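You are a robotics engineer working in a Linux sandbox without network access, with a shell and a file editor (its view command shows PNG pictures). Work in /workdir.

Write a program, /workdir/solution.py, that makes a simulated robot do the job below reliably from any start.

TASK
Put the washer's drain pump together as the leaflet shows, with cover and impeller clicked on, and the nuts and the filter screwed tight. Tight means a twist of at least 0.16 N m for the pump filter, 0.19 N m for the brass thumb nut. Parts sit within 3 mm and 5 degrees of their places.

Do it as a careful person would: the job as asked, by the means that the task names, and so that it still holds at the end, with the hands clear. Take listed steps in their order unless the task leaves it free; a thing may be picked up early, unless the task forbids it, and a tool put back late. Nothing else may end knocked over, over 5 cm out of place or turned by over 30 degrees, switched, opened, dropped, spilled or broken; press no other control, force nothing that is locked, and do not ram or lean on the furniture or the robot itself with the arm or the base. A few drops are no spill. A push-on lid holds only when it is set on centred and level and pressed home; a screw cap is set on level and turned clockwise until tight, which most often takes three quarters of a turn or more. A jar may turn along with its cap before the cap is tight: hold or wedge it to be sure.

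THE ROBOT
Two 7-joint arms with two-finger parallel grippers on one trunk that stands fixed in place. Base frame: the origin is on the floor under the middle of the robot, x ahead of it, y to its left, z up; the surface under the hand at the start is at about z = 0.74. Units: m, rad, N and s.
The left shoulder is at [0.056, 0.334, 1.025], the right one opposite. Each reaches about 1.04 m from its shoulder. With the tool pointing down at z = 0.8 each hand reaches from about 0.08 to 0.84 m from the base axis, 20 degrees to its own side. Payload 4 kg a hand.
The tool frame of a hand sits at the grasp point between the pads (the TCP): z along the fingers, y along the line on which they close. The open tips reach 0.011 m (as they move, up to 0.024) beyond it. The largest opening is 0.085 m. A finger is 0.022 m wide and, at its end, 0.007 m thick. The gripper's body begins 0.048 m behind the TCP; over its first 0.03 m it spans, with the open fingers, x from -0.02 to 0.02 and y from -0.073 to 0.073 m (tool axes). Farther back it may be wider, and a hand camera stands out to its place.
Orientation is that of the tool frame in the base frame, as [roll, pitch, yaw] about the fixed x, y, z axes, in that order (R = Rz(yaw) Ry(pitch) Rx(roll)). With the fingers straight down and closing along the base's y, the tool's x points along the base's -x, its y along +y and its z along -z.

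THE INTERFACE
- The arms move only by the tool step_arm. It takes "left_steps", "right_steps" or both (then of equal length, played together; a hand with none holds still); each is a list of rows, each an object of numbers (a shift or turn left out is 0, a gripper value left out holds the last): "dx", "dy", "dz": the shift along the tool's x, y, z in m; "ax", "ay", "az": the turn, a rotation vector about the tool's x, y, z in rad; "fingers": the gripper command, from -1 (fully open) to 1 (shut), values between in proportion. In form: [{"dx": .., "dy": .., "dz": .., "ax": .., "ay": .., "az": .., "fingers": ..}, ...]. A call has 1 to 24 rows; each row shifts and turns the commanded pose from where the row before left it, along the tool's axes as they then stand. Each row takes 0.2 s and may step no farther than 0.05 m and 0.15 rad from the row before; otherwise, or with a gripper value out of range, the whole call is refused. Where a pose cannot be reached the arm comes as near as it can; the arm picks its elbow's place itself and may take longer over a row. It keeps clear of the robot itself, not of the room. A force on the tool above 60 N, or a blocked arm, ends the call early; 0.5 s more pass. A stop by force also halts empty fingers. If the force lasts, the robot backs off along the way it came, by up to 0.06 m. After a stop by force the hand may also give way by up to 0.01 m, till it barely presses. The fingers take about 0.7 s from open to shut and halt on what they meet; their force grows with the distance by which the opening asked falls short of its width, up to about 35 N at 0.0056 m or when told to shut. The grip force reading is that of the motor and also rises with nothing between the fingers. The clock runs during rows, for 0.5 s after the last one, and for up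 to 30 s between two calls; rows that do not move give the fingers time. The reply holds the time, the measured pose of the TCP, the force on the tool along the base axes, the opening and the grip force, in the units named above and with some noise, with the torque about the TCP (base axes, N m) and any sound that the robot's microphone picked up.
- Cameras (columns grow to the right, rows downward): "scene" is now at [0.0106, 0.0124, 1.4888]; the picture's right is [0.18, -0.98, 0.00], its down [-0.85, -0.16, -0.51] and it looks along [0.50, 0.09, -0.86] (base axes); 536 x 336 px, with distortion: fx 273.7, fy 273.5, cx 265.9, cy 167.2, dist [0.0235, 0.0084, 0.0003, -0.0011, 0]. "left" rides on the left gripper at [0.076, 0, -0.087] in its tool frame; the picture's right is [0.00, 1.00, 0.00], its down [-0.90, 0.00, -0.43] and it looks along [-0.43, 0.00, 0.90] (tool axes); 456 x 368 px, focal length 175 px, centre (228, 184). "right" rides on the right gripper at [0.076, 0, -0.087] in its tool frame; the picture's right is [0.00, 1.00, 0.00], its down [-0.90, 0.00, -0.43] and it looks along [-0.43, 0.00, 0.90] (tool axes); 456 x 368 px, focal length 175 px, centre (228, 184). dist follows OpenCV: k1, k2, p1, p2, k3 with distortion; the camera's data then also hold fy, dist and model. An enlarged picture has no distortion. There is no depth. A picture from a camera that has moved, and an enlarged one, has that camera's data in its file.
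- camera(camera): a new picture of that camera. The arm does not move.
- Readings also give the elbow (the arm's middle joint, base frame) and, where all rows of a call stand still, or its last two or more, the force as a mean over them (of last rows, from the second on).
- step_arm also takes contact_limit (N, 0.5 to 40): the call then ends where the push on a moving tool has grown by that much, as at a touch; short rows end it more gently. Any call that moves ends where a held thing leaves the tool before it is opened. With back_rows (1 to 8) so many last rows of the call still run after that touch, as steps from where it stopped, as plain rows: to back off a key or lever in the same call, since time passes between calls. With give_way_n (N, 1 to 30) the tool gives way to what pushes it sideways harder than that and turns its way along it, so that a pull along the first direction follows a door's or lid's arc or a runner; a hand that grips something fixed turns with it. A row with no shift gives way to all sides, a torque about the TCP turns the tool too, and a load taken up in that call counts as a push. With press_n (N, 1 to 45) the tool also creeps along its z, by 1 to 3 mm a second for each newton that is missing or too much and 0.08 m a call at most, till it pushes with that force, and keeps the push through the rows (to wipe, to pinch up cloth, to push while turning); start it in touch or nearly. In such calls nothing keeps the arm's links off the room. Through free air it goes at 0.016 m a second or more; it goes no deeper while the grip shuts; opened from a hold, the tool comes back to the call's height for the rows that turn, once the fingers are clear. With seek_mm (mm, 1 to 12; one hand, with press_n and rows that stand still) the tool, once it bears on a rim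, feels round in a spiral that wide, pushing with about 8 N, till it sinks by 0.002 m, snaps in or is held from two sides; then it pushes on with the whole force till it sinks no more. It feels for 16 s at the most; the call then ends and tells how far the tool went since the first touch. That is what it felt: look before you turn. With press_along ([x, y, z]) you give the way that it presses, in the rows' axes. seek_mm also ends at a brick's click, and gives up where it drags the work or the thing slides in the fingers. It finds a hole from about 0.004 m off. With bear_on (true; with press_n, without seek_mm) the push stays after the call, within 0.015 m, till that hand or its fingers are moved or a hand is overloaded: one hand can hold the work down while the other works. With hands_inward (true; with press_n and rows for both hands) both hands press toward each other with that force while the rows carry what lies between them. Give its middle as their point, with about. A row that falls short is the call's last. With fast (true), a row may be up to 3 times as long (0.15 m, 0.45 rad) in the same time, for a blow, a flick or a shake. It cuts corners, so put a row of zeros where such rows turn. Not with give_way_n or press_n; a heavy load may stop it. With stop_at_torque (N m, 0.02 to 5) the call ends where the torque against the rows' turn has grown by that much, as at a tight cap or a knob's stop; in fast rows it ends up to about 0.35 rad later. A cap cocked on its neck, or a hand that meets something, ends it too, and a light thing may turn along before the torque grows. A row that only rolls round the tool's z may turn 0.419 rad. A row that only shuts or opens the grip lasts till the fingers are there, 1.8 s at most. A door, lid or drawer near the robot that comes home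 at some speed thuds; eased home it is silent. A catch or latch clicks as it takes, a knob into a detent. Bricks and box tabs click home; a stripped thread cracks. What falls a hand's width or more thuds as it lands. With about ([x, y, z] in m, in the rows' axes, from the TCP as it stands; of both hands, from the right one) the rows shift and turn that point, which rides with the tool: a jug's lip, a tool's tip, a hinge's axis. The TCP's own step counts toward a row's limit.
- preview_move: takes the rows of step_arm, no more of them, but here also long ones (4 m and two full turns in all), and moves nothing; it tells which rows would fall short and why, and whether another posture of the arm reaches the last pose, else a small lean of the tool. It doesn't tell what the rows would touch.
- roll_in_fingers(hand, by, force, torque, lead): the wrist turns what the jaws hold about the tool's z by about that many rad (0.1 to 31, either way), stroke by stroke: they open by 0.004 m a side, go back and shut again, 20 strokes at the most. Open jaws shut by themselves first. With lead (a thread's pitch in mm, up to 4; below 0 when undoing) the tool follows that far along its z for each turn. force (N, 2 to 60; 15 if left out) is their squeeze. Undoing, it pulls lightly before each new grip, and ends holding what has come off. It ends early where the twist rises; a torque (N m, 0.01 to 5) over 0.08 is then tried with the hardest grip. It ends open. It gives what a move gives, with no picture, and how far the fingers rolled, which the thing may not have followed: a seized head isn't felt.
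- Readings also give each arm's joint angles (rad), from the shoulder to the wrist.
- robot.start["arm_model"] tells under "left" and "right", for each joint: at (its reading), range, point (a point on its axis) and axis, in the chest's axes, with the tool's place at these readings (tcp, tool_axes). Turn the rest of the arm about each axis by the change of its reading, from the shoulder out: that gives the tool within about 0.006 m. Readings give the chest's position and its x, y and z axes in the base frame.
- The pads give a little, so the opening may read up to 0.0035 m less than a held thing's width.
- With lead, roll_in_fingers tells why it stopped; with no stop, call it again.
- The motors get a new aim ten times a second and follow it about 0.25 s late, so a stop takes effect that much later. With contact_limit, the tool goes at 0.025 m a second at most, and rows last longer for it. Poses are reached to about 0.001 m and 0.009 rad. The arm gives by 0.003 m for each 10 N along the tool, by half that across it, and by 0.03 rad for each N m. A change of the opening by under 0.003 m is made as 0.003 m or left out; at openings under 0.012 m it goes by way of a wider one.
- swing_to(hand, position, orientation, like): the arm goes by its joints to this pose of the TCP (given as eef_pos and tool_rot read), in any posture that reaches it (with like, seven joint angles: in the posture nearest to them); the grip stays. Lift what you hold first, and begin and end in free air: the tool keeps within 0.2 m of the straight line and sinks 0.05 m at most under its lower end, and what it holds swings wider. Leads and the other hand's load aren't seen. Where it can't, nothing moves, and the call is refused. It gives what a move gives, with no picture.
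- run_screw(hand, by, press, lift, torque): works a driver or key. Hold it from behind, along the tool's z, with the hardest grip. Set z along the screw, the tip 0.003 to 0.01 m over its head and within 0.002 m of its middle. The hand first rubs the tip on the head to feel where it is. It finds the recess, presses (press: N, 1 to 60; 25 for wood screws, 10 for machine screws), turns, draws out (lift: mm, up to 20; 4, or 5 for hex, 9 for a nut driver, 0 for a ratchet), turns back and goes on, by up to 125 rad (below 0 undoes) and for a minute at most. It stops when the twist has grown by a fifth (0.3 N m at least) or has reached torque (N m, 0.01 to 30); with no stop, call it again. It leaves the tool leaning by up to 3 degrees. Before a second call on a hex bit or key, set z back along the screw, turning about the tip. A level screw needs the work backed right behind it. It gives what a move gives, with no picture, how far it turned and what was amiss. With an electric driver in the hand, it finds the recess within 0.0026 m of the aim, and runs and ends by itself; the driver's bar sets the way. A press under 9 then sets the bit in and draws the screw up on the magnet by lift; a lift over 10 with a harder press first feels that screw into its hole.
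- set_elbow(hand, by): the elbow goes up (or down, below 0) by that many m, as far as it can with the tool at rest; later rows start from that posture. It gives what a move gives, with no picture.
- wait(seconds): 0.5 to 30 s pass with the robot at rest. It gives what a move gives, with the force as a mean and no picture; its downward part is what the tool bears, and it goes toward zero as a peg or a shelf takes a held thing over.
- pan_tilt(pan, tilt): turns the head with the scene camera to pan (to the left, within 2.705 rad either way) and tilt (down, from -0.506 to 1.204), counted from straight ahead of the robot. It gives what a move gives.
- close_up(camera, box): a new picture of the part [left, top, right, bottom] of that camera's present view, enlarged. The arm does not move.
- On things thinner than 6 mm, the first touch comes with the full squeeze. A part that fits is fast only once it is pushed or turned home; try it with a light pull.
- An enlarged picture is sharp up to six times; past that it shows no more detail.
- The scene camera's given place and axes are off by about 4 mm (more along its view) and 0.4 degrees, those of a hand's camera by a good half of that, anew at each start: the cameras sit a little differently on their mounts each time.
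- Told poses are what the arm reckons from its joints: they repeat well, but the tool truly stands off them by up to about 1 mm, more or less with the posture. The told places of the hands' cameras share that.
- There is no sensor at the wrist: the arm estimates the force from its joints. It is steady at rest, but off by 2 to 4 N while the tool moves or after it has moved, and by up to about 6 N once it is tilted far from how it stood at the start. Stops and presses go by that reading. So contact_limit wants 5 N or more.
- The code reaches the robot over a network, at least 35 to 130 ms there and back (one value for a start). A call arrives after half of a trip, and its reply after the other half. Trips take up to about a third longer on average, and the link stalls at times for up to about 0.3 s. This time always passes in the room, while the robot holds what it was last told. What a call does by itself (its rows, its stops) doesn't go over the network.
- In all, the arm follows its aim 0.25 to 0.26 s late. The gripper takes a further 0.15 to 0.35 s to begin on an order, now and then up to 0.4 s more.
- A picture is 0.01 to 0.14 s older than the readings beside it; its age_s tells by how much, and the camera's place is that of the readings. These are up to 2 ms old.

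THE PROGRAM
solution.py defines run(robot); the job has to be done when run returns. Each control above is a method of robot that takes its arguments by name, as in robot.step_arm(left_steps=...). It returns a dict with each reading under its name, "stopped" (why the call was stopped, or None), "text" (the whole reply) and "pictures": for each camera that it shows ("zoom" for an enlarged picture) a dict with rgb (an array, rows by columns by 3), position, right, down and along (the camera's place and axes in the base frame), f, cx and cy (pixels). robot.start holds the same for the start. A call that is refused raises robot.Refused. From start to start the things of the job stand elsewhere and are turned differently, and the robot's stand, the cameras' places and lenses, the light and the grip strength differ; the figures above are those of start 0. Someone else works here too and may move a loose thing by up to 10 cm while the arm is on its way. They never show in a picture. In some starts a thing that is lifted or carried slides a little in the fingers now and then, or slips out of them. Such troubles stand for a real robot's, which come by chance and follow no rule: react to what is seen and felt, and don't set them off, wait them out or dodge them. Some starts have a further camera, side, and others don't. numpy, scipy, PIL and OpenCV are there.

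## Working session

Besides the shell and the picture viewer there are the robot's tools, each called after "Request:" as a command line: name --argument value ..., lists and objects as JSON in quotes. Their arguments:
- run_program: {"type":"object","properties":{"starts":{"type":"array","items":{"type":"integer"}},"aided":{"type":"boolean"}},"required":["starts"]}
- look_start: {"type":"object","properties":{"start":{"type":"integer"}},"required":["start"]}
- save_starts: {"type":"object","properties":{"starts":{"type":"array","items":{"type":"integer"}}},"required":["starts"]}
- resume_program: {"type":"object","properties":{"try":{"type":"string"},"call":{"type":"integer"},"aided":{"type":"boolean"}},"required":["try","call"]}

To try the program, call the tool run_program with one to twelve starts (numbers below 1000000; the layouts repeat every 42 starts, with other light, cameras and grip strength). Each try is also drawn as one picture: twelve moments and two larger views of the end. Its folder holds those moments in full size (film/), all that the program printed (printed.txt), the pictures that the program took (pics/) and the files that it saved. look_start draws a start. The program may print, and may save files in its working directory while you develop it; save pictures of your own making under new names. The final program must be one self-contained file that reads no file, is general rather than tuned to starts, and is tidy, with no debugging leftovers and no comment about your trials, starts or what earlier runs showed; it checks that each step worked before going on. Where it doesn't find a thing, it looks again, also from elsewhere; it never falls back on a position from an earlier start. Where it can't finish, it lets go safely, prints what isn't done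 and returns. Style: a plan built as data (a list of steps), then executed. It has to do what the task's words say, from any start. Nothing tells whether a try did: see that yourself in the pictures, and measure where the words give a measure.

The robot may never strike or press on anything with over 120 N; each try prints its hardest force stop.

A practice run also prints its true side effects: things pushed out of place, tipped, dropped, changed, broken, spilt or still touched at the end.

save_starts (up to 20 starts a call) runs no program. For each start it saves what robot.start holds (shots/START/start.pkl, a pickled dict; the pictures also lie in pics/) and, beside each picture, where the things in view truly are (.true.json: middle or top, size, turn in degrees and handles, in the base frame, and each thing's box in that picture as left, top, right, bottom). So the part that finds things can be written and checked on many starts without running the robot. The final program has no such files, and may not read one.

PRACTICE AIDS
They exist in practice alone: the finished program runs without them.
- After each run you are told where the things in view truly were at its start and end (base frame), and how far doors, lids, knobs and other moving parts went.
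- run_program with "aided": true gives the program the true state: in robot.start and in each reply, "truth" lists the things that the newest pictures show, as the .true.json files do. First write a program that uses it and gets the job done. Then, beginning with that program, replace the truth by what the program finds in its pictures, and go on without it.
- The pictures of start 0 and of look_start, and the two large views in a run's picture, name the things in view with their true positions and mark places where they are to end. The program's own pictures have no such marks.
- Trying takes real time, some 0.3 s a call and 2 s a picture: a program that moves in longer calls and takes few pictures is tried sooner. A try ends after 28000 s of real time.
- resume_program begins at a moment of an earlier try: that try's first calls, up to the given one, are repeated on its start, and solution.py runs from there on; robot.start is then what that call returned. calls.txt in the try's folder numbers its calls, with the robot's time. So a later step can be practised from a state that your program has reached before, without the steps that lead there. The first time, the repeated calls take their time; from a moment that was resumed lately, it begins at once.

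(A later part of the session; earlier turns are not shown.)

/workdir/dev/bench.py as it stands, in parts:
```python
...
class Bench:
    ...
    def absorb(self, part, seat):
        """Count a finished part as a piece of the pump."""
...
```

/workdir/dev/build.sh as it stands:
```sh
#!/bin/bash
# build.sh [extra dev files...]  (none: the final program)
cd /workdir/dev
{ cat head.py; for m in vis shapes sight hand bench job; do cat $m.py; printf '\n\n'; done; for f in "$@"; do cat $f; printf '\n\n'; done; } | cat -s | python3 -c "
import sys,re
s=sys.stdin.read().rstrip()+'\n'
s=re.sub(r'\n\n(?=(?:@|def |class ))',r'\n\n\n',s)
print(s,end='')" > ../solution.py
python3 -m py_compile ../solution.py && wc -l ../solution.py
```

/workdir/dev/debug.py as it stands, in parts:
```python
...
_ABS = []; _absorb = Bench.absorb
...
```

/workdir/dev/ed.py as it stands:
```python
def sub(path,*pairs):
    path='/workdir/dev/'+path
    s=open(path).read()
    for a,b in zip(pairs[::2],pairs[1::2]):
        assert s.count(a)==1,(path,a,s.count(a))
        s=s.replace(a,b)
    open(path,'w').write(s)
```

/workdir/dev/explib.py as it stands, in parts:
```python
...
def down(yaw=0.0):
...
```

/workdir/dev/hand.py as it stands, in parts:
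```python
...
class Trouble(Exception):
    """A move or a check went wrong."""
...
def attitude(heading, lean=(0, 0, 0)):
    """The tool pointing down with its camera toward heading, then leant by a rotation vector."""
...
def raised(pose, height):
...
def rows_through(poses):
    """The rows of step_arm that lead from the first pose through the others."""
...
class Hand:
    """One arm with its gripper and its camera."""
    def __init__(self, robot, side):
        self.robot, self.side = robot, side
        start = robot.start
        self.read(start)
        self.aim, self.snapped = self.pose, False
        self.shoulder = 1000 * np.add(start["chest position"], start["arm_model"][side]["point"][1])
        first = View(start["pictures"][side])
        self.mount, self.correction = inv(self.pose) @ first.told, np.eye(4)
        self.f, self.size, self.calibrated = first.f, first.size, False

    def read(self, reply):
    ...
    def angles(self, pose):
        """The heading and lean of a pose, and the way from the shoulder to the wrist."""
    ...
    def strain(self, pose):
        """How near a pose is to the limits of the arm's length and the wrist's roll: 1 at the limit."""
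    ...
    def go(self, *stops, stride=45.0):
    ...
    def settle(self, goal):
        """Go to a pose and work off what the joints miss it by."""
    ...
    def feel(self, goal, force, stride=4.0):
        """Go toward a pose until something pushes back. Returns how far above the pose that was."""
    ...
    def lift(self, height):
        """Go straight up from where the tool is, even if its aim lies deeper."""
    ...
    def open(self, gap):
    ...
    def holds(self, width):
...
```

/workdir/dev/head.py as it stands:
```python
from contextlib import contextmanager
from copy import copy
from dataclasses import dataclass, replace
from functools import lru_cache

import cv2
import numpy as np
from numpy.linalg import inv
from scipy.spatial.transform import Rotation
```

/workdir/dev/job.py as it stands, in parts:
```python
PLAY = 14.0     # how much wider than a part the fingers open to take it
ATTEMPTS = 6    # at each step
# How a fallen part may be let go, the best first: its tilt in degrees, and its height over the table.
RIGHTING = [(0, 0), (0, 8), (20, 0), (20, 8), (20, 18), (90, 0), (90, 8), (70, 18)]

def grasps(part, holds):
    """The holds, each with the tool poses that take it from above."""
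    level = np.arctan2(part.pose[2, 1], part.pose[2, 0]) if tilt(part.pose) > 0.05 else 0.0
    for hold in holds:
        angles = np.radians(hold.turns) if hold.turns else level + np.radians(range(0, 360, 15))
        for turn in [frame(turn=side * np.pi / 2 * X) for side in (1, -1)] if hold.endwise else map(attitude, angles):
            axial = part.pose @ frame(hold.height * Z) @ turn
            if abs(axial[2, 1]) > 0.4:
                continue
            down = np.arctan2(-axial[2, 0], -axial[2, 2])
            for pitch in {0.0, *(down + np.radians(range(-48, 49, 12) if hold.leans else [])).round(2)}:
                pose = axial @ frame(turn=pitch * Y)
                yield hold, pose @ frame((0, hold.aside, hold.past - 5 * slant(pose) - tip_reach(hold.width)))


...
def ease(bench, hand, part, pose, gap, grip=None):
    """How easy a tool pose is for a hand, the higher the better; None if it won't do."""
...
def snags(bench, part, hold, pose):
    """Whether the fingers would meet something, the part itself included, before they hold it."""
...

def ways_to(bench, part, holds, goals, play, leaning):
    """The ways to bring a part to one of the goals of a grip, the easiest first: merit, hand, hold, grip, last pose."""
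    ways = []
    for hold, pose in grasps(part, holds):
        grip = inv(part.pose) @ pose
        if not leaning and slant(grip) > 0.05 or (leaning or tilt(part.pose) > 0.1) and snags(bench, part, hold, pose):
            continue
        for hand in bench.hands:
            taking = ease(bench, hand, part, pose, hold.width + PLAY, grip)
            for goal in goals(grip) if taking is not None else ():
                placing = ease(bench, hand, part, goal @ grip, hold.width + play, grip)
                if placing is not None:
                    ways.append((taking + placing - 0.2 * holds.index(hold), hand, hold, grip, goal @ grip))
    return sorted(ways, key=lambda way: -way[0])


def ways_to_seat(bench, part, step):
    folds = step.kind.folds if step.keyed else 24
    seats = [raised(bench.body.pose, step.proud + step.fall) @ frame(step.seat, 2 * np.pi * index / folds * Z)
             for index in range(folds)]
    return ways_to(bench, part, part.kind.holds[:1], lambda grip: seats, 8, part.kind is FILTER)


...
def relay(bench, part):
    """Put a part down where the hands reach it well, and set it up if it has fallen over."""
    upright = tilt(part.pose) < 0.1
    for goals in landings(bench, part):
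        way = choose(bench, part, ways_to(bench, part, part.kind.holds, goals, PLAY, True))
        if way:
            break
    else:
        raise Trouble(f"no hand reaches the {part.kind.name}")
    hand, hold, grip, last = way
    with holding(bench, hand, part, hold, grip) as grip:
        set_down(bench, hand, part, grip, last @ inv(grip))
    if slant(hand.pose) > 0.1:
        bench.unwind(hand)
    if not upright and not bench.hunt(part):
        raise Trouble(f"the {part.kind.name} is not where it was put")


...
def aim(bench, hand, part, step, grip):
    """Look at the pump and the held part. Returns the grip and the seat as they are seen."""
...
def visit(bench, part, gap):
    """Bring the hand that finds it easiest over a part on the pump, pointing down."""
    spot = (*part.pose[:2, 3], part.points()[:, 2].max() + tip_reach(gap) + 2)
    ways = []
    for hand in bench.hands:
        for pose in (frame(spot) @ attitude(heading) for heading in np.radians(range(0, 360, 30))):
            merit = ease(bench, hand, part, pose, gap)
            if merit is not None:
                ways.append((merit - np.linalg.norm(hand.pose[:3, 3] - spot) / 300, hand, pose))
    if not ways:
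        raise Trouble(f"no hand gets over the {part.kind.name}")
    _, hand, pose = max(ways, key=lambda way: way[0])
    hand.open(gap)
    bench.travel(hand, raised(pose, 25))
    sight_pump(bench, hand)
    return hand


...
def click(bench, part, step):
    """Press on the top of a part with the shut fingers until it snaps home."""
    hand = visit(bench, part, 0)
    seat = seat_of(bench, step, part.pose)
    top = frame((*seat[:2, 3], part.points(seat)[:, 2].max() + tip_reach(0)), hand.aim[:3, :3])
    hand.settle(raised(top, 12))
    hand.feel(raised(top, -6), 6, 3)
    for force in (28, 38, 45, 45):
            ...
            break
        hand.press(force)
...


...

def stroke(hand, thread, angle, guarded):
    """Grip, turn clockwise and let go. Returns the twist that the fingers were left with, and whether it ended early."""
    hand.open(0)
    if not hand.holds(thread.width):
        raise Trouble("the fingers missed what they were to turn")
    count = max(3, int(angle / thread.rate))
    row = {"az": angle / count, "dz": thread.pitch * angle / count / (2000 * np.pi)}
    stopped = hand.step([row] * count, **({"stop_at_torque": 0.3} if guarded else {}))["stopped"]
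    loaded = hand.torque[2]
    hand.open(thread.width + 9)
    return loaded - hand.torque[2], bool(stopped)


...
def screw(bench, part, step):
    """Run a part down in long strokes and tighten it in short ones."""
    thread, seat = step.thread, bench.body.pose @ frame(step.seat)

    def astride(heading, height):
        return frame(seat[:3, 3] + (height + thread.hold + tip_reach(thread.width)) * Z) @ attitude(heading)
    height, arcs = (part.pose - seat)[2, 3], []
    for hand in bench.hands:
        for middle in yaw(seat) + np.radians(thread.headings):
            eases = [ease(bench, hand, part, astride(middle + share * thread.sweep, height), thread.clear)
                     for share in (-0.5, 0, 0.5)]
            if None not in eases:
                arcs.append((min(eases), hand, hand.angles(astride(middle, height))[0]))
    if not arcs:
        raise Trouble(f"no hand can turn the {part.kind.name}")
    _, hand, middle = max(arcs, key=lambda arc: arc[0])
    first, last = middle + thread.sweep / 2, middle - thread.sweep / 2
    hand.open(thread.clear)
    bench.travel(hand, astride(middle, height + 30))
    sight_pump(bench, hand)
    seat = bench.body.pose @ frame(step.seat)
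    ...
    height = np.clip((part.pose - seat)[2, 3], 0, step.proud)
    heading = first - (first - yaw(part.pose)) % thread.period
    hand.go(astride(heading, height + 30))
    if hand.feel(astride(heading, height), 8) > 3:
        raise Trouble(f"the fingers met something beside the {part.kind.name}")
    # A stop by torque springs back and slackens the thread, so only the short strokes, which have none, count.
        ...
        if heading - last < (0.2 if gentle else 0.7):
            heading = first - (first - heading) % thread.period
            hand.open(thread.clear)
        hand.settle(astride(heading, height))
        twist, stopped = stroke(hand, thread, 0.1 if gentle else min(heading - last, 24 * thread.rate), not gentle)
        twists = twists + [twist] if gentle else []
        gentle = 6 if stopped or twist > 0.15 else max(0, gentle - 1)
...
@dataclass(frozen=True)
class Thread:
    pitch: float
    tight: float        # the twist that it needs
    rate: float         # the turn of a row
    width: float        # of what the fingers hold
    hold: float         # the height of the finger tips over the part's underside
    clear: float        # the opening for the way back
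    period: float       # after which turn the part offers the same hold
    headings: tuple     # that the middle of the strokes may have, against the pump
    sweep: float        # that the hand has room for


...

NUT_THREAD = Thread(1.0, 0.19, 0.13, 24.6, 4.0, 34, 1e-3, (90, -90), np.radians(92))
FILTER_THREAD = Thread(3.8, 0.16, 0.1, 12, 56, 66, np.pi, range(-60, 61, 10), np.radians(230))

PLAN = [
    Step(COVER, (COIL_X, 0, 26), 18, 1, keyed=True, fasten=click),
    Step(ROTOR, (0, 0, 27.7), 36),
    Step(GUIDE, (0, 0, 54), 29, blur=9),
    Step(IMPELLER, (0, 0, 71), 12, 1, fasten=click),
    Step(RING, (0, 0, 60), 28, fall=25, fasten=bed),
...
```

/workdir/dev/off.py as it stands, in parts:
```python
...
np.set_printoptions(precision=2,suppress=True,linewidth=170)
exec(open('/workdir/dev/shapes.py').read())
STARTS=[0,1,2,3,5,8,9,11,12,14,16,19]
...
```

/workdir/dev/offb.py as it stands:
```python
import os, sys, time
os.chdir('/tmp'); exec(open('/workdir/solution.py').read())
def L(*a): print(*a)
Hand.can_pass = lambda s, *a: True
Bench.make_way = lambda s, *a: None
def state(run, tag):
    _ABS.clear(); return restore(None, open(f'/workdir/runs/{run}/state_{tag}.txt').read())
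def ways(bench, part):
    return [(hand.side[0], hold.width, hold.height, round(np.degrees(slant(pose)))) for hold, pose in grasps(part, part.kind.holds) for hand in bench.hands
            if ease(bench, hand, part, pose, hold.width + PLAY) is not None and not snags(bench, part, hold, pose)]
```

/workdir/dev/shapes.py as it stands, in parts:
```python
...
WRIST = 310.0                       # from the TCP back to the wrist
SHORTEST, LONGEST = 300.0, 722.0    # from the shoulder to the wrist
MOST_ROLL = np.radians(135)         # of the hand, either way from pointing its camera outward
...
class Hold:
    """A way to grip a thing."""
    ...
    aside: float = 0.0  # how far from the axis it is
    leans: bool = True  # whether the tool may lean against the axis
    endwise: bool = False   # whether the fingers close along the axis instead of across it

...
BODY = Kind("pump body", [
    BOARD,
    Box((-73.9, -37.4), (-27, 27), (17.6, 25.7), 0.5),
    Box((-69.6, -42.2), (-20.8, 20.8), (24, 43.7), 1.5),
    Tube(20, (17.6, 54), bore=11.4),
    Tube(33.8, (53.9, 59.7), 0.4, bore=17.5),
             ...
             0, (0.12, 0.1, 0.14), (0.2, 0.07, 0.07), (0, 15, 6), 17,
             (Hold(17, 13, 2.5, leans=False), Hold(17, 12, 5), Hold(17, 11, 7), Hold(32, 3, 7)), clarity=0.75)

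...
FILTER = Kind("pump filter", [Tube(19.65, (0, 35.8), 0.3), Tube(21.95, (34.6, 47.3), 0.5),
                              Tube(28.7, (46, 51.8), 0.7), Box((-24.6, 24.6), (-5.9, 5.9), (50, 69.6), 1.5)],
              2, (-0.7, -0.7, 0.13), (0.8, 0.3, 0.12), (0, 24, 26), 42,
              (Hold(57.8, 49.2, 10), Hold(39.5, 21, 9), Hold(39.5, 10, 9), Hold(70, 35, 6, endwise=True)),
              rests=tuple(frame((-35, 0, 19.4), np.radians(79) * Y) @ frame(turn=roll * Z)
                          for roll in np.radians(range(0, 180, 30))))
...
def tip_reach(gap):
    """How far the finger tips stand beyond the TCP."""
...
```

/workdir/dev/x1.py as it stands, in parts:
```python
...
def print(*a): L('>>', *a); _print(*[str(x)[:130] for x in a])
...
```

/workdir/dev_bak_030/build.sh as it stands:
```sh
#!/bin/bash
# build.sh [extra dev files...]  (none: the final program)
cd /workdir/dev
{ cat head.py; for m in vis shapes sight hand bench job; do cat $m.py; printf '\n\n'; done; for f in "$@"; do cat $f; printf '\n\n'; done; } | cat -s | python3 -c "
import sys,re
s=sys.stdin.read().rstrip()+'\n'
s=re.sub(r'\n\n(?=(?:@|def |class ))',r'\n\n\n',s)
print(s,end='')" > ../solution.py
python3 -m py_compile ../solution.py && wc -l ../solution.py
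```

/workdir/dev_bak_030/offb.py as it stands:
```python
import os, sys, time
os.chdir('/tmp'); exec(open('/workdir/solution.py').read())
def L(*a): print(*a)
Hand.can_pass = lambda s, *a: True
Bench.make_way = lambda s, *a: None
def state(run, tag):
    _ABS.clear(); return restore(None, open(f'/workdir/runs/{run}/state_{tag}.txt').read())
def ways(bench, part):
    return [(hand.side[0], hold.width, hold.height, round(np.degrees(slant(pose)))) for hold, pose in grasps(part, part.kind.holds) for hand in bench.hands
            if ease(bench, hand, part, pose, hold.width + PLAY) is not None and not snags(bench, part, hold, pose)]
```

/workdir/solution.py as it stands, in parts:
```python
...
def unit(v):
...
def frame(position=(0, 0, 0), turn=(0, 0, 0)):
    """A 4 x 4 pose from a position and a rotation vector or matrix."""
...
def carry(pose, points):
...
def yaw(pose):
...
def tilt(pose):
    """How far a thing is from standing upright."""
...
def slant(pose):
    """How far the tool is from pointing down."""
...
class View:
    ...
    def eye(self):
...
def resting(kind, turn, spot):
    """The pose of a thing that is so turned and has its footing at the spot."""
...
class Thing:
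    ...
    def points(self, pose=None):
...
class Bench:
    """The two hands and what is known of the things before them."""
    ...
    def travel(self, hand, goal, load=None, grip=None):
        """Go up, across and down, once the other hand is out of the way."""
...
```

```bash
cd /workdir/dev; python3 - <<'E'
exec(open('/workdir/dev/ed.py').read())
sub('shapes.py', 'SHORTEST, LONGEST = 300.0, 722.0', 'SHORTEST, LONGEST = 300.0, 729.0',
 "    leans: bool = True  # whether the tool may lean against the axis", "    lean: float = 48    # by how many degrees the tool may lean",
 "Hold(17, 13, 2.5, leans=False)", "Hold(17, 13, 2.5, lean=6)")
sub('hand.py', '''        self.shoulder = 1000 * np.add(start["chest position"], start["arm_model"][side]["point"][1])
''', '''        base, shoulder = start["arm_model"][side]["point"][:2]
        self.shoulder = 1000 * np.add(start["chest position"], [*base[:2], shoulder[2]])
''')
sub('job.py', '''            for pitch in {0.0, *(down + np.radians(range(-48, 49, 12) if hold.leans else [])).round(2)}:
''', '''            for pitch in {0.0, *(down + np.radians([lean for lean in LEANS if abs(lean) <= hold.lean])).round(2)}:
''', '''ATTEMPTS = 6    # at each step
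''', '''ATTEMPTS = 6    # at each step
LEANS = (-48, -36, -24, -12, -6, 0, 6, 12, 24, 36, 48)  # of the tool about the line on which it closes, in degrees
''', '''def ways_to(bench, part, holds, goals, play, leaning):''', '''def ways_to(bench, part, holds, goals, play, most_lean=np.pi):''',
'''        if not leaning and slant(grip) > 0.05 or (leaning or tilt(part.pose) > 0.1) and snags(bench, part, hold, pose):
''', '''        plain = hold is part.kind.holds[0] and max(slant(grip), slant(pose)) < 0.1
        if slant(grip) > most_lean or not plain and snags(bench, part, hold, pose):
''', '''    return ways_to(bench, part, part.kind.holds[:1], lambda grip: seats, 8, part.kind is FILTER)
''', '''    for lean in [np.pi] if part.kind is FILTER else [0.05, 0.15, 0.25]:
        ways = ways_to(bench, part, part.kind.holds[:1], lambda grip: seats, 8, lean)
        if ways:
            break
    return ways
''', "ways_to(bench, part, part.kind.holds, goals, PLAY, True)", "ways_to(bench, part, part.kind.holds, goals, PLAY)",
'''    """Bring the hand that finds it easiest over a part on the pump, pointing down."""
    spot = (*part.pose[:2, 3], part.points()[:, 2].max() + tip_reach(gap) + 2)
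    ways = []
    for hand in bench.hands:
        for pose in (frame(spot) @ attitude(heading) for heading in np.radians(range(0, 360, 30))):
            merit = ease(bench, hand, part, pose, gap)
            if merit is not None:
                ways.append((merit - np.linalg.norm(hand.pose[:3, 3] - spot) / 300, hand, pose))
''', '''    """Bring the hand that finds it easiest over a part on the pump, pointing down as nearly as it can."""
    spot = np.array([*part.pose[:2, 3], part.points()[:, 2].max() + 2])
    ways = []
    for hand, lean, heading in product(bench.hands, (0, 0.08, 0.2), np.radians(range(0, 360, 30))):
        turn = attitude(heading, lean * unit(np.cross(spot - hand.shoulder, Z)))
        pose = frame(spot) @ turn @ frame(-tip_reach(gap) * Z)
        merit = ease(bench, hand, part, pose, gap)
        if merit is not None and hand.strain(raised(pose, 25)) < 1:
            ways.append((merit - 100 * lean - np.linalg.norm(hand.pose[:3, 3] - spot) / 300, hand, pose))
''', '''    top = frame((*seat[:2, 3], part.points(seat)[:, 2].max() + tip_reach(0)), hand.aim[:3, :3])
''', '''    top = frame((*seat[:2, 3], part.points(seat)[:, 2].max()), hand.aim[:3, :3]) @ frame(-tip_reach(0) * Z)
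''', '''def stroke(hand, thread, angle, guarded):
    """Grip, turn clockwise and let go. Returns the twist that the fingers were left with, and whether it ended early."""
    hand.open(0)
    if not hand.holds(thread.width):
        raise Trouble("the fingers missed what they were to turn")
    count = max(3, int(angle / thread.rate))
    row = {"az": angle / count, "dz": thread.pitch * angle / count / (2000 * np.pi)}
    stopped = hand.step([row] * count, **({"stop_at_torque": 0.3} if guarded else {}))["stopped"]
    loaded = hand.torque[2]
    hand.open(thread.width + 9)
''', '''def astride(seat, purchase, heading, height):
    """The pose of the tool that turns a part at that height over its seat."""
    return (frame(seat[:3, 3] + (height + purchase.height) * Z) @ attitude(heading)
            @ frame(turn=purchase.lean * Y) @ frame(-tip_reach(purchase.width) * Z))


def best_arc(bench, part, step):
    """The hand that turns a part most easily, its purchase, and its heading in the middle of a stroke."""
    seat = bench.body.pose @ frame(step.seat)
    for purchase in step.thread.purchases:
        arcs = []
        for hand, middle in product(bench.hands, yaw(seat) + np.radians(purchase.headings)):
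            poses = [astride(seat, purchase, middle + share * purchase.sweep, (part.pose - seat)[2, 3])
                     for share in (-0.5, 0, 0.5)]
            eases = [ease(bench, hand, part, pose, purchase.clear) for pose in poses]
            if None not in eases:
                arcs.append((min(eases), hand, purchase, hand.angles(poses[1])[0]))
        if arcs:
            return max(arcs, key=lambda arc: arc[0])[1:]
    raise Trouble(f"no hand can turn the {part.kind.name}")


def stroke(hand, thread, purchase, angle, guarded):
    """Grip, turn clockwise and let go. Returns the twist that the fingers were left with, and whether it ended early."""
    hand.open(0)
    if not hand.holds(purchase.width):
        raise Trouble("the fingers missed what they were to turn")
    turns = np.linspace(0, angle, max(3, int(angle / thread.rate)) + 1)
    rows = rows_through([astride(np.eye(4), purchase, -turn, -thread.pitch * turn / (2 * np.pi)) for turn in turns])
    stopped = hand.step(rows, **({"stop_at_torque": 0.3} if guarded else {}))["stopped"]
    loaded = hand.torque[2]
    hand.open(purchase.width + 9)
''', '''    thread, seat = step.thread, bench.body.pose @ frame(step.seat)

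    def astride(heading, height):
        return frame(seat[:3, 3] + (height + thread.hold + tip_reach(thread.width)) * Z) @ attitude(heading)
    height, arcs = (part.pose - seat)[2, 3], []
    for hand in bench.hands:
        for middle in yaw(seat) + np.radians(thread.headings):
            eases = [ease(bench, hand, part, astride(middle + share * thread.sweep, height), thread.clear)
                     for share in (-0.5, 0, 0.5)]
            if None not in eases:
                arcs.append((min(eases), hand, hand.angles(astride(middle, height))[0]))
    if not arcs:
        raise Trouble(f"no hand can turn the {part.kind.name}")
    _, hand, middle = max(arcs, key=lambda arc: arc[0])
    first, last = middle + thread.sweep / 2, middle - thread.sweep / 2
    hand.open(thread.clear)
    bench.travel(hand, astride(middle, height + 30))
''', '''    thread, seat = step.thread, bench.body.pose @ frame(step.seat)
    hand, purchase, middle = best_arc(bench, part, step)
    first, last = middle + purchase.sweep / 2, middle - purchase.sweep / 2
    hand.open(purchase.clear)
    bench.travel(hand, astride(seat, purchase, middle, (part.pose - seat)[2, 3] + 30))
''', '''    heading = first - (first - yaw(part.pose)) % thread.period
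    hand.go(astride(heading, height + 30))
    if hand.feel(astride(heading, height), 8) > 3:
''', '''    heading = first - (first - yaw(part.pose)) % purchase.period
    hand.go(astride(seat, purchase, heading, height + 30))
    if hand.feel(astride(seat, purchase, heading, height), 8) > 3:
''', '''            heading = first - (first - heading) % thread.period
            hand.open(thread.clear)
        hand.settle(astride(heading, height))
        twist, stopped = stroke(hand, thread, 0.1 if gentle else min(heading - last, 24 * thread.rate), not gentle)
''', '''            heading = first - (first - heading) % purchase.period
            hand.open(purchase.clear)
        hand.settle(astride(seat, purchase, heading, height))
        angle = 0.1 if gentle else min(heading - last, 24 * thread.rate)
        twist, stopped = stroke(hand, thread, purchase, angle, not gentle)
''', '''    hand.open(thread.clear)
    hand.lift(30)
''', '''    hand.open(purchase.clear)
    hand.lift(30)
''', '''class Thread:
    pitch: float
    tight: float        # the twist that it needs
    rate: float         # the turn of a row
    width: float        # of what the fingers hold
    hold: float         # the height of the finger tips over the part's underside
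    clear: float        # the opening for the way back
    period: float       # after which turn the part offers the same hold
    headings: tuple     # that the middle of the strokes may have, against the pump
    sweep: float        # that the hand has room for
''', '''class Purchase:
    """A way to turn a part."""
    width: float        # of what the fingers hold
    height: float       # of the finger tips over the part's underside
    clear: float        # the opening for the way back
    headings: tuple     # that the middle of the strokes may have, in degrees against the pump
    sweep: float        # that the hand has room for
    period: float = 1e-3    # after which turn the part offers the same hold
    lean: float = 0.0   # of the tool, which lets it reach farther


@dataclass(frozen=True)
class Thread:
    pitch: float
    tight: float        # the twist that it needs
    rate: float         # the turn of a row
    purchases: tuple    # the best first
''', '''NUT_THREAD = Thread(1.0, 0.19, 0.13, 24.6, 4.0, 34, 1e-3, (90, -90), np.radians(92))
FILTER_THREAD = Thread(3.8, 0.16, 0.1, 12, 56, 66, np.pi, range(-60, 61, 10), np.radians(230))
''', '''NUT_THREAD = Thread(1.0, 0.19, 0.13, (
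    Purchase(24.6, 4, 34, (90, -90), np.radians(92)),
    Purchase(24.6, 4.5, 34, (70, -70), np.radians(52), lean=0.14)))
FILTER_THREAD = Thread(3.8, 0.16, 0.1, (
    Purchase(12, 56, 66, range(-60, 61, 10), np.radians(230), period=np.pi),
    Purchase(57.8, 45.5, 72, range(-40, 41, 10), np.radians(90), lean=0.14),
    Purchase(57.8, 45.5, 72, range(-40, 41, 10), np.radians(90), lean=0.28)))
''')
sub('head.py', 'from functools import lru_cache\n', 'from functools import lru_cache\nfrom itertools import product\n')
sub('job.py', '''    turns = np.linspace(0, angle, max(3, int(angle / thread.rate)) + 1)
    rows = rows_through([astride(np.eye(4), purchase, -turn, -thread.pitch * turn / (2 * np.pi)) for turn in turns])
''', '''    rows = rows_through([astride(np.eye(4), purchase, -turn, -thread.pitch * turn / (2 * np.pi))
                         for turn in np.linspace(0, angle, max(3, int(angle / thread.rate)) + 1)])
''')
E
./build.sh debug.py
cat > /tmp/t12.py <<'E'
exec(open('/workdir/dev/offb.py').read())
def L(*a): pass
Hand.open = lambda s, g: None
got = []
Bench.travel = lambda s, h, p, *a: got.append((h.side[0], round(np.degrees(slant(p)))))
def sight_pump(*a): pass
p = astride(np.eye(4), FILTER_THREAD.purchases[1], 0, 0); print('wrist', carry(p, -310 * Z), rows_through([astride(np.eye(4), NUT_THREAD.purchases[0], -t, -t / 2 / np.pi) for t in (0, 0.1)]))
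for x, y in [(700, 19), (700, -30), (700, 70), (750, 170), (750, 20), (650, 20), (600, -30)]:
    b = state('030_start2', 'done0'); _ABS.clear()
    for h in b.hands: h.shoulder = np.array([60, np.sign(h.shoulder[1]) * 330, 1025.])
    b.body = Thing(BODY, frame((x, y, 740)), True); b.things = [b.body] + [Thing(s.kind) for s in PLAN]
    out = []
    for step, part in zip(PLAN, b.things[1:]):
        part.pose = resting(part.kind, frame(turn=3.5 * Z) @ part.kind.rests[0], np.array([500, 0.5 * y, 740]))
        w = ways_to_seat(b, part, step)
        s = part.kind.name.split()[-1][:4] + ' ' + (f"{w[0][1].side[0]}{np.degrees(slant(w[0][4])):.0f}" if w else 'NONE')
        part.pose = raised(b.body.pose @ frame(step.seat), step.proud)
        try: visit(b, part, 0 if step.fasten is click else 60); s += ' v%s%d' % got[-1]
        except Trouble: s += ' vNONE'
        if step.thread:
            try: h, pu, m = best_arc(b, part, step); s += f' t{h.side[0]}{step.thread.purchases.index(pu)}@{np.degrees(m):.0f}'
            except Trouble: s += ' tNONE'
        _absorb(b, part, b.body.pose @ frame(step.seat)); out.append(s)
    print((x, y), ' | '.join(out), flush=True)
E
sed -i 's/_absorb(b, part/Bench.absorb(b, part/' /tmp/t12.py; grep -n "_absorb" ../solution.py | head -3; timeout 550 python3 /tmp/t12.py 2>&1 | tail -12; cat /tmp/t8.out | cut -c1-120 | tail -n +48
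```

```text
1653 ../solution.py
1599:_ABS = []; _absorb = Bench.absorb
1600:def _absorbing(bench, part, seat):
1601:    _ABS.append(inv(bench.body.pose) @ seat); _absorb(bench, part, seat); dump(bench, f'done{len(_ABS) - 1}')
wrist [-46.    0.  371.6] [{'dx': 2.923047092622804e-19, 'dy': 1.2678341101440179e-20, 'dz': 1.591549430919059e-05, 'ax': 0.0, 'ay': -1.2246467991473533e-17, 'az': 0.1}]
(700, 19) cove l0 vl0 | roto l6 vl0 | guid l6 vl0 | impe l0 vl5 | ring l0 vl0 | hous l6 vl5 | nut l0 vl0 tl0@-90 | nut r0 vr0 tr0@90 | filt l31 vl5 tl1@-30
(700, -30) cove r0 vl0 | roto r6 vr0 | guid r0 vr0 | impe r0 vr0 | ring r0 vr0 | hous r6 vr5 | nut l6 vl5 tl1@-70 | nut r0 vr0 tr0@90 | filt l31 vr5 tr1@30
(700, 70) cove l0 vl0 | roto l0 vl0 | guid l0 vl0 | impe l0 vl0 | ring l0 vl0 | hous l0 vl0 | nut l0 vl0 tl0@-90 | nut r6 vl5 tNONE | filt l31 vl5 tl0@-10
(750, 170) cove l0 vl0 | roto l6 vl0 | guid l0 vl0 | impe l0 vl0 | ring l0 vl0 | hous l6 vl5 | nut l0 vl0 tl0@-90 | nut l6 vl5 tNONE | filt l31 vl5 tl1@-10
(750, 20) cove l0 vl0 | roto l12 vl11 | guid NONE vl11 | impe l12 vl11 | ring l12 vl11 | hous l12 vl11 | nut l6 vl11 tNONE | nut r12 vr11 tNONE | filt l31 vNONE tl2@-20
(650, 20) cove l0 vl0 | roto l0 vl0 | guid l0 vl0 | impe l0 vl0 | ring l0 vl0 | hous l0 vl0 | nut l0 vl0 tl0@-90 | nut r0 vl0 tr0@90 | filt l31 vl0 tl0@-30
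(600, -30) cove NONE vl0 | roto r0 vl0 | guid r0 vl0 | impe NONE vl0 | ring l0 vl0 | hous l0 vl0 | nut l6 vl0 tr0@90 | nut l6 vr0 tr0@90 | filt l31 vl0 tr0@30
030_start1/fallen035.pkl cover dist 2 share 0.96 (was 0.96) tilt 0 true 0 22s
030_start10/fallen054.pkl filter dist 11 share 0.91 (was 0.91) tilt 79 true 79 18s
030_start18/fallen021.pkl cover dist 1 share 0.98 (was 0.98) tilt 0 true 0 20s
030_start19/fallen033.pkl impeller dist 1 share 0.93 (was 0.93) tilt 0 true 0 16s
030_start19/fallen072.pkl filter dist 417 share 0.01 (was 0.01) tilt 0 true 79 25s
030_start19/fallen073.pkl filter dist 383 share 0.28 (was 0.29) tilt 79 true 79 17s
030_start19/fallen074.pkl filter dist 335 share 0.21 (was 0.20) tilt 167 true 79 15s
030_start19/fallen075.pkl filter dist 413 share 0.30 (was 0.29) tilt 79 true 79 15s
030_start19/fallen077.pkl filter dist 8 share 0.92 (was 0.92) tilt 79 true 79 14s
030_start19/fallen080.pkl filter dist 8 share 0.88 (was 0.88) tilt 79 true 79 14s
030_start19/fallen082.pkl filter dist 504 share 0.01 (was 0.02) tilt 0 true 74 14s
030_start19/fallen083.pkl filter dist 539 share 0.01 (was 0.06) tilt 0 true 74 15s
030_start19/fallen084.pkl filter dist 516 share 0.26 (was 0.25) tilt 63 true 74 14s
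030_start4/fallen031.pkl cover dist 1 share 0.97 (was 0.97) tilt 0 true 0 17s
030_start7/fallen035.pkl impeller dist 1 share 0.92 (was 0.92) tilt 0 true 0 16s
030_start7/fallen066.pkl filter dist 401 share 0.02 (was 0.02) tilt 0 true 79 15s
030_start7/fallen067.pkl filter dist 93 share 0.22 (was 0.21) tilt 98 true 79 14s
030_start7/fallen068.pkl filter dist 107 share 0.24 (was 0.19) tilt 79 true 79 14s
030_start7/fallen070.pkl filter dist 10 share 0.90 (was 0.90) tilt 79 true 79 15s
```

```bash
cd /workdir/dev; cat > /tmp/t13.py <<'E'
exec(open('/workdir/dev/offb.py').read())
def L(*a): pass
def dump(*a): pass
for x, y in [(700, -30), (700, 70), (700, 120), (750, 170), (750, 20)]:
    b = state('030_start2', 'done0'); _ABS.clear()
    for h in b.hands: h.shoulder = np.array([60, np.sign(h.shoulder[1]) * 330, 1025.])
    b.body = Thing(BODY, frame((x, y, 740)), True); b.things = [b.body] + [Thing(s.kind) for s in PLAN]
    for step, part in zip(PLAN[:8], b.things[1:]):
        seat = b.body.pose @ frame(step.seat); part.pose = raised(seat, step.proud)
        if step.thread:
            out = ''
            for lean in (0, 0.14, 0.2, 0.28):
                for h in b.hands:
                    ok = [a for a in range(-140, 141, 5) if all(ease(b, h, part, astride(seat, Purchase(24.6, 4.5, 34, (), 0, lean=lean), np.radians(a), z), 34) is not None for z in (0, 5.5))]
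                    runs = np.split(ok, np.where(np.diff(ok) > 5)[0] + 1) if ok else []
                    out += ''.join(f' {h.side[0]}{r[0]}..{r[-1]}' for r in runs if len(r) > 4)
                out += ' |'
            print((x, y), seat[1, 3], out, flush=True)
        b.absorb(part, seat)
E
timeout 550 python3 /tmp/t13.py 2>&1 | tail -12
```

```text
(700, -30) 37.0  | l-105..-30 | l-110..-25 r65..85 | l-110..-20 |
(700, -30) -97.0  r-110..-40 r40..140 | r-90..-55 r30..130 | r-85..-65 r25..125 | r20..120 |
(700, 70) 137.0  l-140..-40 l40..115 | l-140..-30 l55..115 | l-135..-25 l65..100 | l-125..-20 |
(700, 70) 3.0  | l-90..-55 r30..90 | l-100..-65 l25..45 r25..95 | l-100..-80 l20..50 r20..100 |
(700, 120) 187.0  l-140..-40 l40..120 | l-140..-30 l55..115 | l-140..-25 l65..115 | l-130..-20 l80..100 |
(700, 120) 53.0  l-140..-40 l40..110 | l-115..-55 l30..65 | l-110..-65 l25..65 r25..75 | l-100..-80 l20..65 r20..90 |
(750, 170) 237.0  l-140..-40 l40..125 | l-100..-30 l55..85 | l-100..-25 | l-95..-20 |
(750, 170) 103.0  | | l25..45 | l20..50 |
(750, 20) 87.0  | l-65..-30 | l-80..-25 | l-85..-20 |
(750, 20) -47.0  | | r25..65 | r20..80 |
```

```bash
cd /workdir/dev; python3 - <<'E'
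exec(open('/workdir/dev/ed.py').read())
sub('job.py', '''    Purchase(24.6, 4.5, 34, (70, -70), np.radians(52), lean=0.14)))''', '''    Purchase(24.6, 4.5, 34, (60, -60), np.radians(66), lean=0.2),
    Purchase(24.6, 5, 34, (50, -50), np.radians(56), lean=0.28)))''', "(0, 0.08, 0.2), np.radians", "(0, 0.08, 0.2, 0.3), np.radians")
E
./build.sh debug.py; timeout 550 python3 /tmp/t12.py 2>&1 | tail -7 | cut -d'|' -f6-; cat x1.py | head -30; ./build.sh debug.py x1.py
```

```text
1654 ../solution.py
 hous l6 vl5 | nut l0 vl0 tl0@-90 | nut r0 vr0 tr0@90 | filt l31 vl5 tl1@-30
 hous r6 vr5 | nut l6 vl5 tl1@-60 | nut r0 vr0 tr0@90 | filt l31 vr5 tr1@30
 hous l0 vl0 | nut l0 vl0 tl0@-90 | nut r6 vl5 tr1@60 | filt l31 vl5 tl0@-10
 hous l6 vl5 | nut l0 vl0 tl0@-90 | nut l6 vl5 tNONE | filt l31 vl5 tl1@-10
 hous l12 vl11 | nut l6 vl11 tl2@-50 | nut r12 vr11 tr2@50 | filt l31 vl17 tl2@-20
 hous l0 vl0 | nut l0 vl0 tl0@-90 | nut r0 vl0 tr0@90 | filt l31 vl0 tl0@-30
 hous l0 vl0 | nut l6 vl0 tr0@90 | nut l6 vr0 tr0@90 | filt l31 vl0 tr0@30
_print = print
def print(*a): L('>>', *a); _print(*[str(x)[:130] for x in a])
_lower = lower
def lower(hand, goal):
    ok = _lower(hand, goal); L('   lower', ok, (hand.pose - goal)[:3, 3]); return ok
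_inspect = inspect
def inspect(bench, hand, part, step):
    z = _inspect(bench, hand, part, step); L('   inspect', part.kind.name, z if z is None else round(z, 1), (part.pose - seat_of(bench, step, part.pose))[:2, 3]); return z
_tight = is_tight
def is_tight(thread, twists):
    ok = _tight(thread, twists)
    if ok: L('   tight', np.round(100 * np.array(twists)))
    return ok
_run = run
def run(robot):
    robot = _Robot(robot)
    if 'STATE' not in globals(): return _run(robot)
    bench = restore(robot, STATE)
    for step, part in zip(PLAN[len(_ABS):], bench.things[1:]): carry_out(bench, part, step)
    for hand in bench.hands: bench.park(hand)
1675 ../solution.py
```

```bash
cd /workdir/dev; python3 - <<'E'
exec(open('/workdir/dev/ed.py').read())
sub('job.py', "Purchase(24.6, 5, 34, (50, -50), np.radians(56), lean=0.28)", "Purchase(24.6, 5, 34, (35, -35, 50, -50), np.radians(30), lean=0.28)")
E
./build.sh debug.py x1.py
```

```text
1675 ../solution.py
```

Request:
run_program --starts '[17,18,19,3,5,7,8,10,11,12]' --aided true

```text
start 17: the program ran to its end; ended at 1293 s after 827 calls; force stops 0; side effects: none; picture: runs/032_start17/film.png
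truly, at the start (base frame, m): magnet rotor middle [0.538, -0.134, 0.767], turned 94.0 degrees; shaft guide middle [0.479, 0.17, 0.748], turned 138.0 degrees; seal ring middle [0.462, 0.086, 0.744], turned 162.0 degrees; pump housing middle [0.727, -0.18, 0.776], turned 148.0 degrees; coil cover middle [0.524, -0.025, 0.751], turned 130.0 degrees; impeller middle [0.716, 0.234, 0.748], turned 63.0 degrees; pump filter middle [0.555, -0.285, 0.766], turned -154.0 degrees; brass thumb nut middle [0.558, 0.043, 0.747], turned 38.0 degrees; brass thumb nut middle [0.591, -0.161, 0.747], turned -108.0 degrees
truly, at the end (base frame, m): magnet rotor middle [0.7, 0.02, 0.795], turned 109.0 degrees; shaft guide middle [0.7, 0.02, 0.802], turned 109.0 degrees; seal ring middle [0.701, 0.02, 0.804], turned 68.0 degrees; pump housing middle [0.7, 0.02, 0.845], turned -90.0 degrees; coil cover middle [0.644, 0.02, 0.777], turned 90.0 degrees; impeller middle [0.7, 0.02, 0.819], turned 15.0 degrees; pump filter middle [0.7, 0.02, 0.87], turned -148.0 degrees; brass thumb nut middle [0.7, -0.047, 0.822], turned 42.0 degrees; brass thumb nut middle [0.7, 0.087, 0.822], turned -107.0 degrees
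The pump is put together.

start 18: the program ran to its end; ended at 1018 s after 661 calls; force stops 0; side effects: none; picture: runs/032_start18/film.png
truly, at the start (base frame, m): magnet rotor middle [0.375, 0.264, 0.767], turned 47.0 degrees; shaft guide middle [0.541, 0.329, 0.748], turned 79.0 degrees; seal ring middle [0.683, 0.258, 0.744], turned 66.0 degrees; pump housing middle [0.61, -0.129, 0.776], turned -101.0 degrees; coil cover middle [0.4, 0.119, 0.751], turned -177.0 degrees; impeller middle [0.66, 0.403, 0.748], turned -54.0 degrees; pump filter middle [0.333, -0.053, 0.766], turned -35.0 degrees; brass thumb nut middle [0.449, 0.226, 0.747], turned 176.0 degrees; brass thumb nut middle [0.472, 0.022, 0.747], turned 77.0 degrees
truly, at the end (base frame, m): magnet rotor middle [0.6, 0.12, 0.795], turned -13.0 degrees; shaft guide middle [0.6, 0.12, 0.802], turned 78.0 degrees; seal ring middle [0.6, 0.121, 0.804], turned 84.0 degrees; pump housing middle [0.6, 0.12, 0.845], turned -90.0 degrees; coil cover middle [0.544, 0.12, 0.777], turned -90.0 degrees; impeller middle [0.6, 0.12, 0.819], turned -60.0 degrees; pump filter middle [0.6, 0.12, 0.87], turned -137.0 degrees; brass thumb nut middle [0.6, 0.053, 0.822], turned 134.0 degrees; brass thumb nut middle [0.6, 0.187, 0.822], turned 48.0 degrees
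The pump is put together.

start 19: the program ran to its end; ended at 1254 s after 810 calls; force stops 0; side effects: none; picture: runs/032_start19/film.png
truly, at the start (base frame, m): magnet rotor middle [0.514, -0.213, 0.767], turned -22.0 degrees; shaft guide middle [0.689, 0.153, 0.748], turned 49.0 degrees; seal ring middle [0.401, 0.172, 0.744], turned -63.0 degrees; pump housing middle [0.612, -0.275, 0.776], turned 70.0 degrees; coil cover middle [0.342, 0.038, 0.751], turned -170.0 degrees; impeller middle [0.727, 0.07, 0.748], turned -42.0 degrees; pump filter middle [0.695, -0.07, 0.766], turned -38.0 degrees; brass thumb nut middle [0.428, -0.3, 0.747], turned -36.0 degrees; brass thumb nut middle [0.402, 0.005, 0.747], turned -141.0 degrees
truly, at the end (base frame, m): magnet rotor middle [0.6, -0.03, 0.795], turned -68.0 degrees; shaft guide middle [0.6, -0.03, 0.802], turned 96.0 degrees; seal ring middle [0.6, -0.03, 0.804], turned -93.0 degrees; pump housing middle [0.599, -0.03, 0.845], turned -90.0 degrees; coil cover middle [0.544, -0.03, 0.777], turned -90.0 degrees; impeller middle [0.6, -0.03, 0.819], turned 15.0 degrees; pump filter middle [0.599, -0.03, 0.87], turned -150.0 degrees; brass thumb nut middle [0.6, -0.097, 0.822], turned -25.0 degrees; brass thumb nut middle [0.6, 0.037, 0.822], turned -145.0 degrees
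Once more, as the brass thumb nut is not where it was.
The pump is put together.

start 3: the program ran to its end; ended at 1225 s after 740 calls; force stops 0; side effects: none; picture: runs/032_start3/film.png
truly, at the start (base frame, m): magnet rotor middle [0.425, -0.079, 0.767], turned -108.0 degrees; shaft guide middle [0.348, 0.176, 0.748], turned -26.0 degrees; seal ring middle [0.65, 0.253, 0.744], turned 101.0 degrees; pump housing middle [0.643, -0.211, 0.776], turned -83.0 degrees; coil cover middle [0.624, 0.365, 0.751], turned 136.0 degrees; impeller middle [0.713, 0.078, 0.748], turned -163.0 degrees; pump filter middle [0.453, -0.238, 0.766], turned -147.0 degrees; brass thumb nut middle [0.674, -0.01, 0.747], turned 115.0 degrees; brass thumb nut middle [0.434, 0.026, 0.747], turned -147.0 degrees
truly, at the end (base frame, m): magnet rotor middle [0.6, 0.02, 0.795], turned -63.0 degrees; shaft guide middle [0.6, 0.02, 0.802], turned -68.0 degrees; seal ring middle [0.6, 0.02, 0.804], turned 57.0 degrees; pump housing middle [0.6, 0.02, 0.845], turned -90.0 degrees; coil cover middle [0.544, 0.02, 0.777], turned 90.0 degrees; impeller middle [0.6, 0.02, 0.819], turned -60.0 degrees; pump filter middle [0.6, 0.02, 0.87], turned -148.0 degrees; brass thumb nut middle [0.6, 0.087, 0.822], turned 163.0 degrees; brass thumb nut middle [0.6, -0.047, 0.822], turned -137.0 degrees
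Once more, as the fingers met something beside the brass thumb nut.
The pump is put together.

start 5: the program ran to its end; ended at 1050 s after 649 calls; force stops 0; side effects: none; picture: runs/032_start5/film.png
truly, at the start (base frame, m): magnet rotor middle [0.478, 0.247, 0.767], turned -156.0 degrees; shaft guide middle [0.546, 0.17, 0.748], turned -32.0 degrees; seal ring middle [0.747, 0.082, 0.744], turned -158.0 degrees; pump housing middle [0.688, -0.18, 0.776], turned -84.0 degrees; coil cover middle [0.672, 0.315, 0.751], turned -99.0 degrees; impeller middle [0.591, 0.384, 0.748], turned 32.0 degrees; pump filter middle [0.459, -0.097, 0.766], turned -126.0 degrees; brass thumb nut middle [0.703, 0.196, 0.747], turned 114.0 degrees; brass thumb nut middle [0.476, 0.187, 0.747], turned -123.0 degrees
truly, at the end (base frame, m): magnet rotor middle [0.651, 0.07, 0.795], turned -170.0 degrees; shaft guide middle [0.65, 0.07, 0.802], turned -109.0 degrees; seal ring middle [0.65, 0.07, 0.804], turned -104.0 degrees; pump housing middle [0.65, 0.07, 0.845], turned -90.0 degrees; coil cover middle [0.594, 0.07, 0.777], turned -90.0 degrees; impeller middle [0.651, 0.07, 0.819], turned 90.0 degrees; pump filter middle [0.65, 0.07, 0.87], turned -146.0 degrees; brass thumb nut middle [0.65, 0.137, 0.822], turned 55.0 degrees; brass thumb nut middle [0.65, 0.003, 0.822], turned -57.0 degrees
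Once more, as the pump housing is not where it was.
The pump is put together.

start 7: the program ran to its end; ended at 1038 s after 625 calls; force stops 0; side effects: none; picture: runs/032_start7/film.png
truly, at the start (base frame, m): magnet rotor middle [0.644, 0.097, 0.767], turned 152.0 degrees; shaft guide middle [0.536, 0.008, 0.748], turned -123.0 degrees; seal ring middle [0.607, 0.231, 0.744], turned -174.0 degrees; pump housing middle [0.694, -0.337, 0.776], turned -71.0 degrees; coil cover middle [0.473, -0.126, 0.751], turned 4.0 degrees; impeller middle [0.704, 0.209, 0.748], turned -64.0 degrees; pump filter middle [0.712, -0.194, 0.766], turned -105.0 degrees; brass thumb nut middle [0.41, -0.059, 0.747], turned 127.0 degrees; brass thumb nut middle [0.462, -0.066, 0.747], turned -121.0 degrees
truly, at the end (base frame, m): magnet rotor middle [0.65, -0.08, 0.795], turned 137.0 degrees; shaft guide middle [0.65, -0.08, 0.802], turned -112.0 degrees; seal ring middle [0.65, -0.08, 0.804], turned 80.0 degrees; pump housing middle [0.65, -0.079, 0.845], turned -90.0 degrees; coil cover middle [0.594, -0.08, 0.777], turned -90.0 degrees; impeller middle [0.65, -0.08, 0.819], turned -74.0 degrees; pump filter middle [0.65, -0.079, 0.87], turned 171.0 degrees; brass thumb nut middle [0.65, -0.147, 0.822], turned 131.0 degrees; brass thumb nut middle [0.65, -0.013, 0.822], turned -97.0 degrees
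The pump is put together.

start 8: the program ran to its end; ended at 1097 s after 698 calls; force stops 0; side effects: none; picture: runs/032_start8/film.png
truly, at the start (base frame, m): magnet rotor middle [0.56, 0.278, 0.767], turned 39.0 degrees; shaft guide middle [0.612, 0.253, 0.748], turned 59.0 degrees; seal ring middle [0.429, 0.038, 0.744], turned 109.0 degrees; pump housing middle [0.78, -0.176, 0.776], turned 72.0 degrees; coil cover middle [0.453, 0.19, 0.751], turned 74.0 degrees; impeller middle [0.569, 0.349, 0.748], turned 50.0 degrees; pump filter middle [0.431, -0.219, 0.766], turned 102.0 degrees; brass thumb nut middle [0.535, -0.134, 0.747], turned -177.0 degrees; brass thumb nut middle [0.443, -0.065, 0.747], turned 26.0 degrees
truly, at the end (base frame, m): magnet rotor middle [0.6, 0.07, 0.795], turned -3.0 degrees; shaft guide middle [0.6, 0.07, 0.802], turned 12.0 degrees; seal ring middle [0.6, 0.07, 0.804], turned 104.0 degrees; pump housing middle [0.6, 0.07, 0.845], turned -90.0 degrees; coil cover middle [0.544, 0.07, 0.777], turned 90.0 degrees; impeller middle [0.6, 0.07, 0.819], turned -15.0 degrees; pump filter middle [0.6, 0.07, 0.87], turned -30.0 degrees; brass thumb nut middle [0.6, 0.137, 0.822], turned -145.0 degrees; brass thumb nut middle [0.6, 0.003, 0.822], turned -44.0 degrees
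Once more, as the right hand was stopped: stopped in row 6 (right hand): the held thing left the tool; the commanded pose is now t
The pump is put together.

start 10: the program ran to its end; ended at 1246 s after 798 calls; force stops 0; side effects: none; picture: runs/032_start10/film.png
truly, at the start (base frame, m): magnet rotor middle [0.709, 0.25, 0.767], turned 22.0 degrees; shaft guide middle [0.62, 0.157, 0.748], turned 78.0 degrees; seal ring middle [0.509, -0.075, 0.744], turned -96.0 degrees; pump housing middle [0.7, -0.318, 0.776], turned -47.0 degrees; coil cover middle [0.723, -0.098, 0.751], turned -70.0 degrees; impeller middle [0.427, 0.292, 0.748], turned 64.0 degrees; pump filter middle [0.722, 0.018, 0.766], turned -96.0 degrees; brass thumb nut middle [0.447, 0.003, 0.747], turned -23.0 degrees; brass thumb nut middle [0.538, -0.145, 0.747], turned -172.0 degrees
truly, at the end (base frame, m): magnet rotor middle [0.65, 0.02, 0.795], turned 21.0 degrees; shaft guide middle [0.65, 0.02, 0.802], turned 41.0 degrees; seal ring middle [0.651, 0.02, 0.804], turned -110.0 degrees; pump housing middle [0.65, 0.02, 0.845], turned -90.0 degrees; coil cover middle [0.594, 0.02, 0.777], turned -90.0 degrees; impeller middle [0.65, 0.02, 0.819], turned -45.0 degrees; pump filter middle [0.65, 0.02, 0.87], turned -151.0 degrees; brass thumb nut middle [0.65, -0.047, 0.822], turned 41.0 degrees; brass thumb nut middle [0.65, 0.087, 0.822], turned -168.0 degrees
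The pump is put together.

start 11: the program ran to its end; ended at 1307 s after 870 calls; force stops 0; side effects: none; picture: runs/032_start11/film.png
truly, at the start (base frame, m): magnet rotor middle [0.712, -0.078, 0.767], turned -126.0 degrees; shaft guide middle [0.518, 0.282, 0.748], turned -9.0 degrees; seal ring middle [0.625, 0.383, 0.744], turned -92.0 degrees; pump housing middle [0.681, -0.321, 0.776], turned 38.0 degrees; coil cover middle [0.774, 0.306, 0.751], turned 79.0 degrees; impeller middle [0.667, 0.145, 0.748], turned 44.0 degrees; pump filter middle [0.489, -0.268, 0.766], turned -94.0 degrees; brass thumb nut middle [0.5, 0.155, 0.747], turned 79.0 degrees; brass thumb nut middle [0.497, -0.119, 0.747], turned -16.0 degrees
truly, at the end (base frame, m): magnet rotor middle [0.65, 0.02, 0.795], turned -130.0 degrees; shaft guide middle [0.65, 0.019, 0.802], turned 37.0 degrees; seal ring middle [0.65, 0.02, 0.804], turned -31.0 degrees; pump housing middle [0.65, 0.02, 0.845], turned 90.0 degrees; coil cover middle [0.594, 0.02, 0.777], turned 90.0 degrees; impeller middle [0.65, 0.02, 0.819], turned 134.0 degrees; pump filter middle [0.65, 0.02, 0.87], turned -91.0 degrees; brass thumb nut middle [0.65, -0.047, 0.822], turned 25.0 degrees; brass thumb nut middle [0.65, 0.087, 0.822], turned -28.0 degrees
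Once more, as the coil cover is not where it was.
Once more, as the shaft guide is not seen in the fingers.
Once more, as the left hand was stopped: stopped in row 9 (left hand): the held thing left the tool; the commanded pose is now the
Once more, as the left hand was stopped: stopped in row 4 (left hand): the held thing left the tool; the commanded pose is now the
The pump is put together.

start 12: the program ran to its end; ended at 967 s after 629 calls; force stops 0; side effects: none; picture: runs/032_start12/film.png
truly, at the start (base frame, m): magnet rotor middle [0.591, 0.02, 0.767], turned 45.0 degrees; shaft guide middle [0.7, 0.379, 0.748], turned -160.0 degrees; seal ring middle [0.508, 0.326, 0.744], turned -26.0 degrees; pump housing middle [0.708, -0.044, 0.776], turned 78.0 degrees; coil cover middle [0.516, 0.186, 0.751], turned -93.0 degrees; impeller middle [0.582, 0.409, 0.748], turned -49.0 degrees; pump filter middle [0.565, -0.179, 0.766], turned -2.0 degrees; brass thumb nut middle [0.466, 0.083, 0.747], turned -20.0 degrees; brass thumb nut middle [0.531, -0.01, 0.747], turned 64.0 degrees
truly, at the end (base frame, m): magnet rotor middle [0.65, 0.17, 0.795], turned 45.0 degrees; shaft guide middle [0.65, 0.17, 0.802], turned 80.0 degrees; seal ring middle [0.65, 0.17, 0.804], turned -75.0 degrees; pump housing middle [0.65, 0.17, 0.845], turned -90.0 degrees; coil cover middle [0.594, 0.17, 0.777], turned -90.0 degrees; impeller middle [0.65, 0.17, 0.819], turned -60.0 degrees; pump filter middle [0.65, 0.17, 0.87], turned -103.0 degrees; brass thumb nut middle [0.65, 0.103, 0.822], turned -59.0 degrees; brass thumb nut middle [0.65, 0.237, 0.822], turned 66.0 degrees
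The pump is put together.
```

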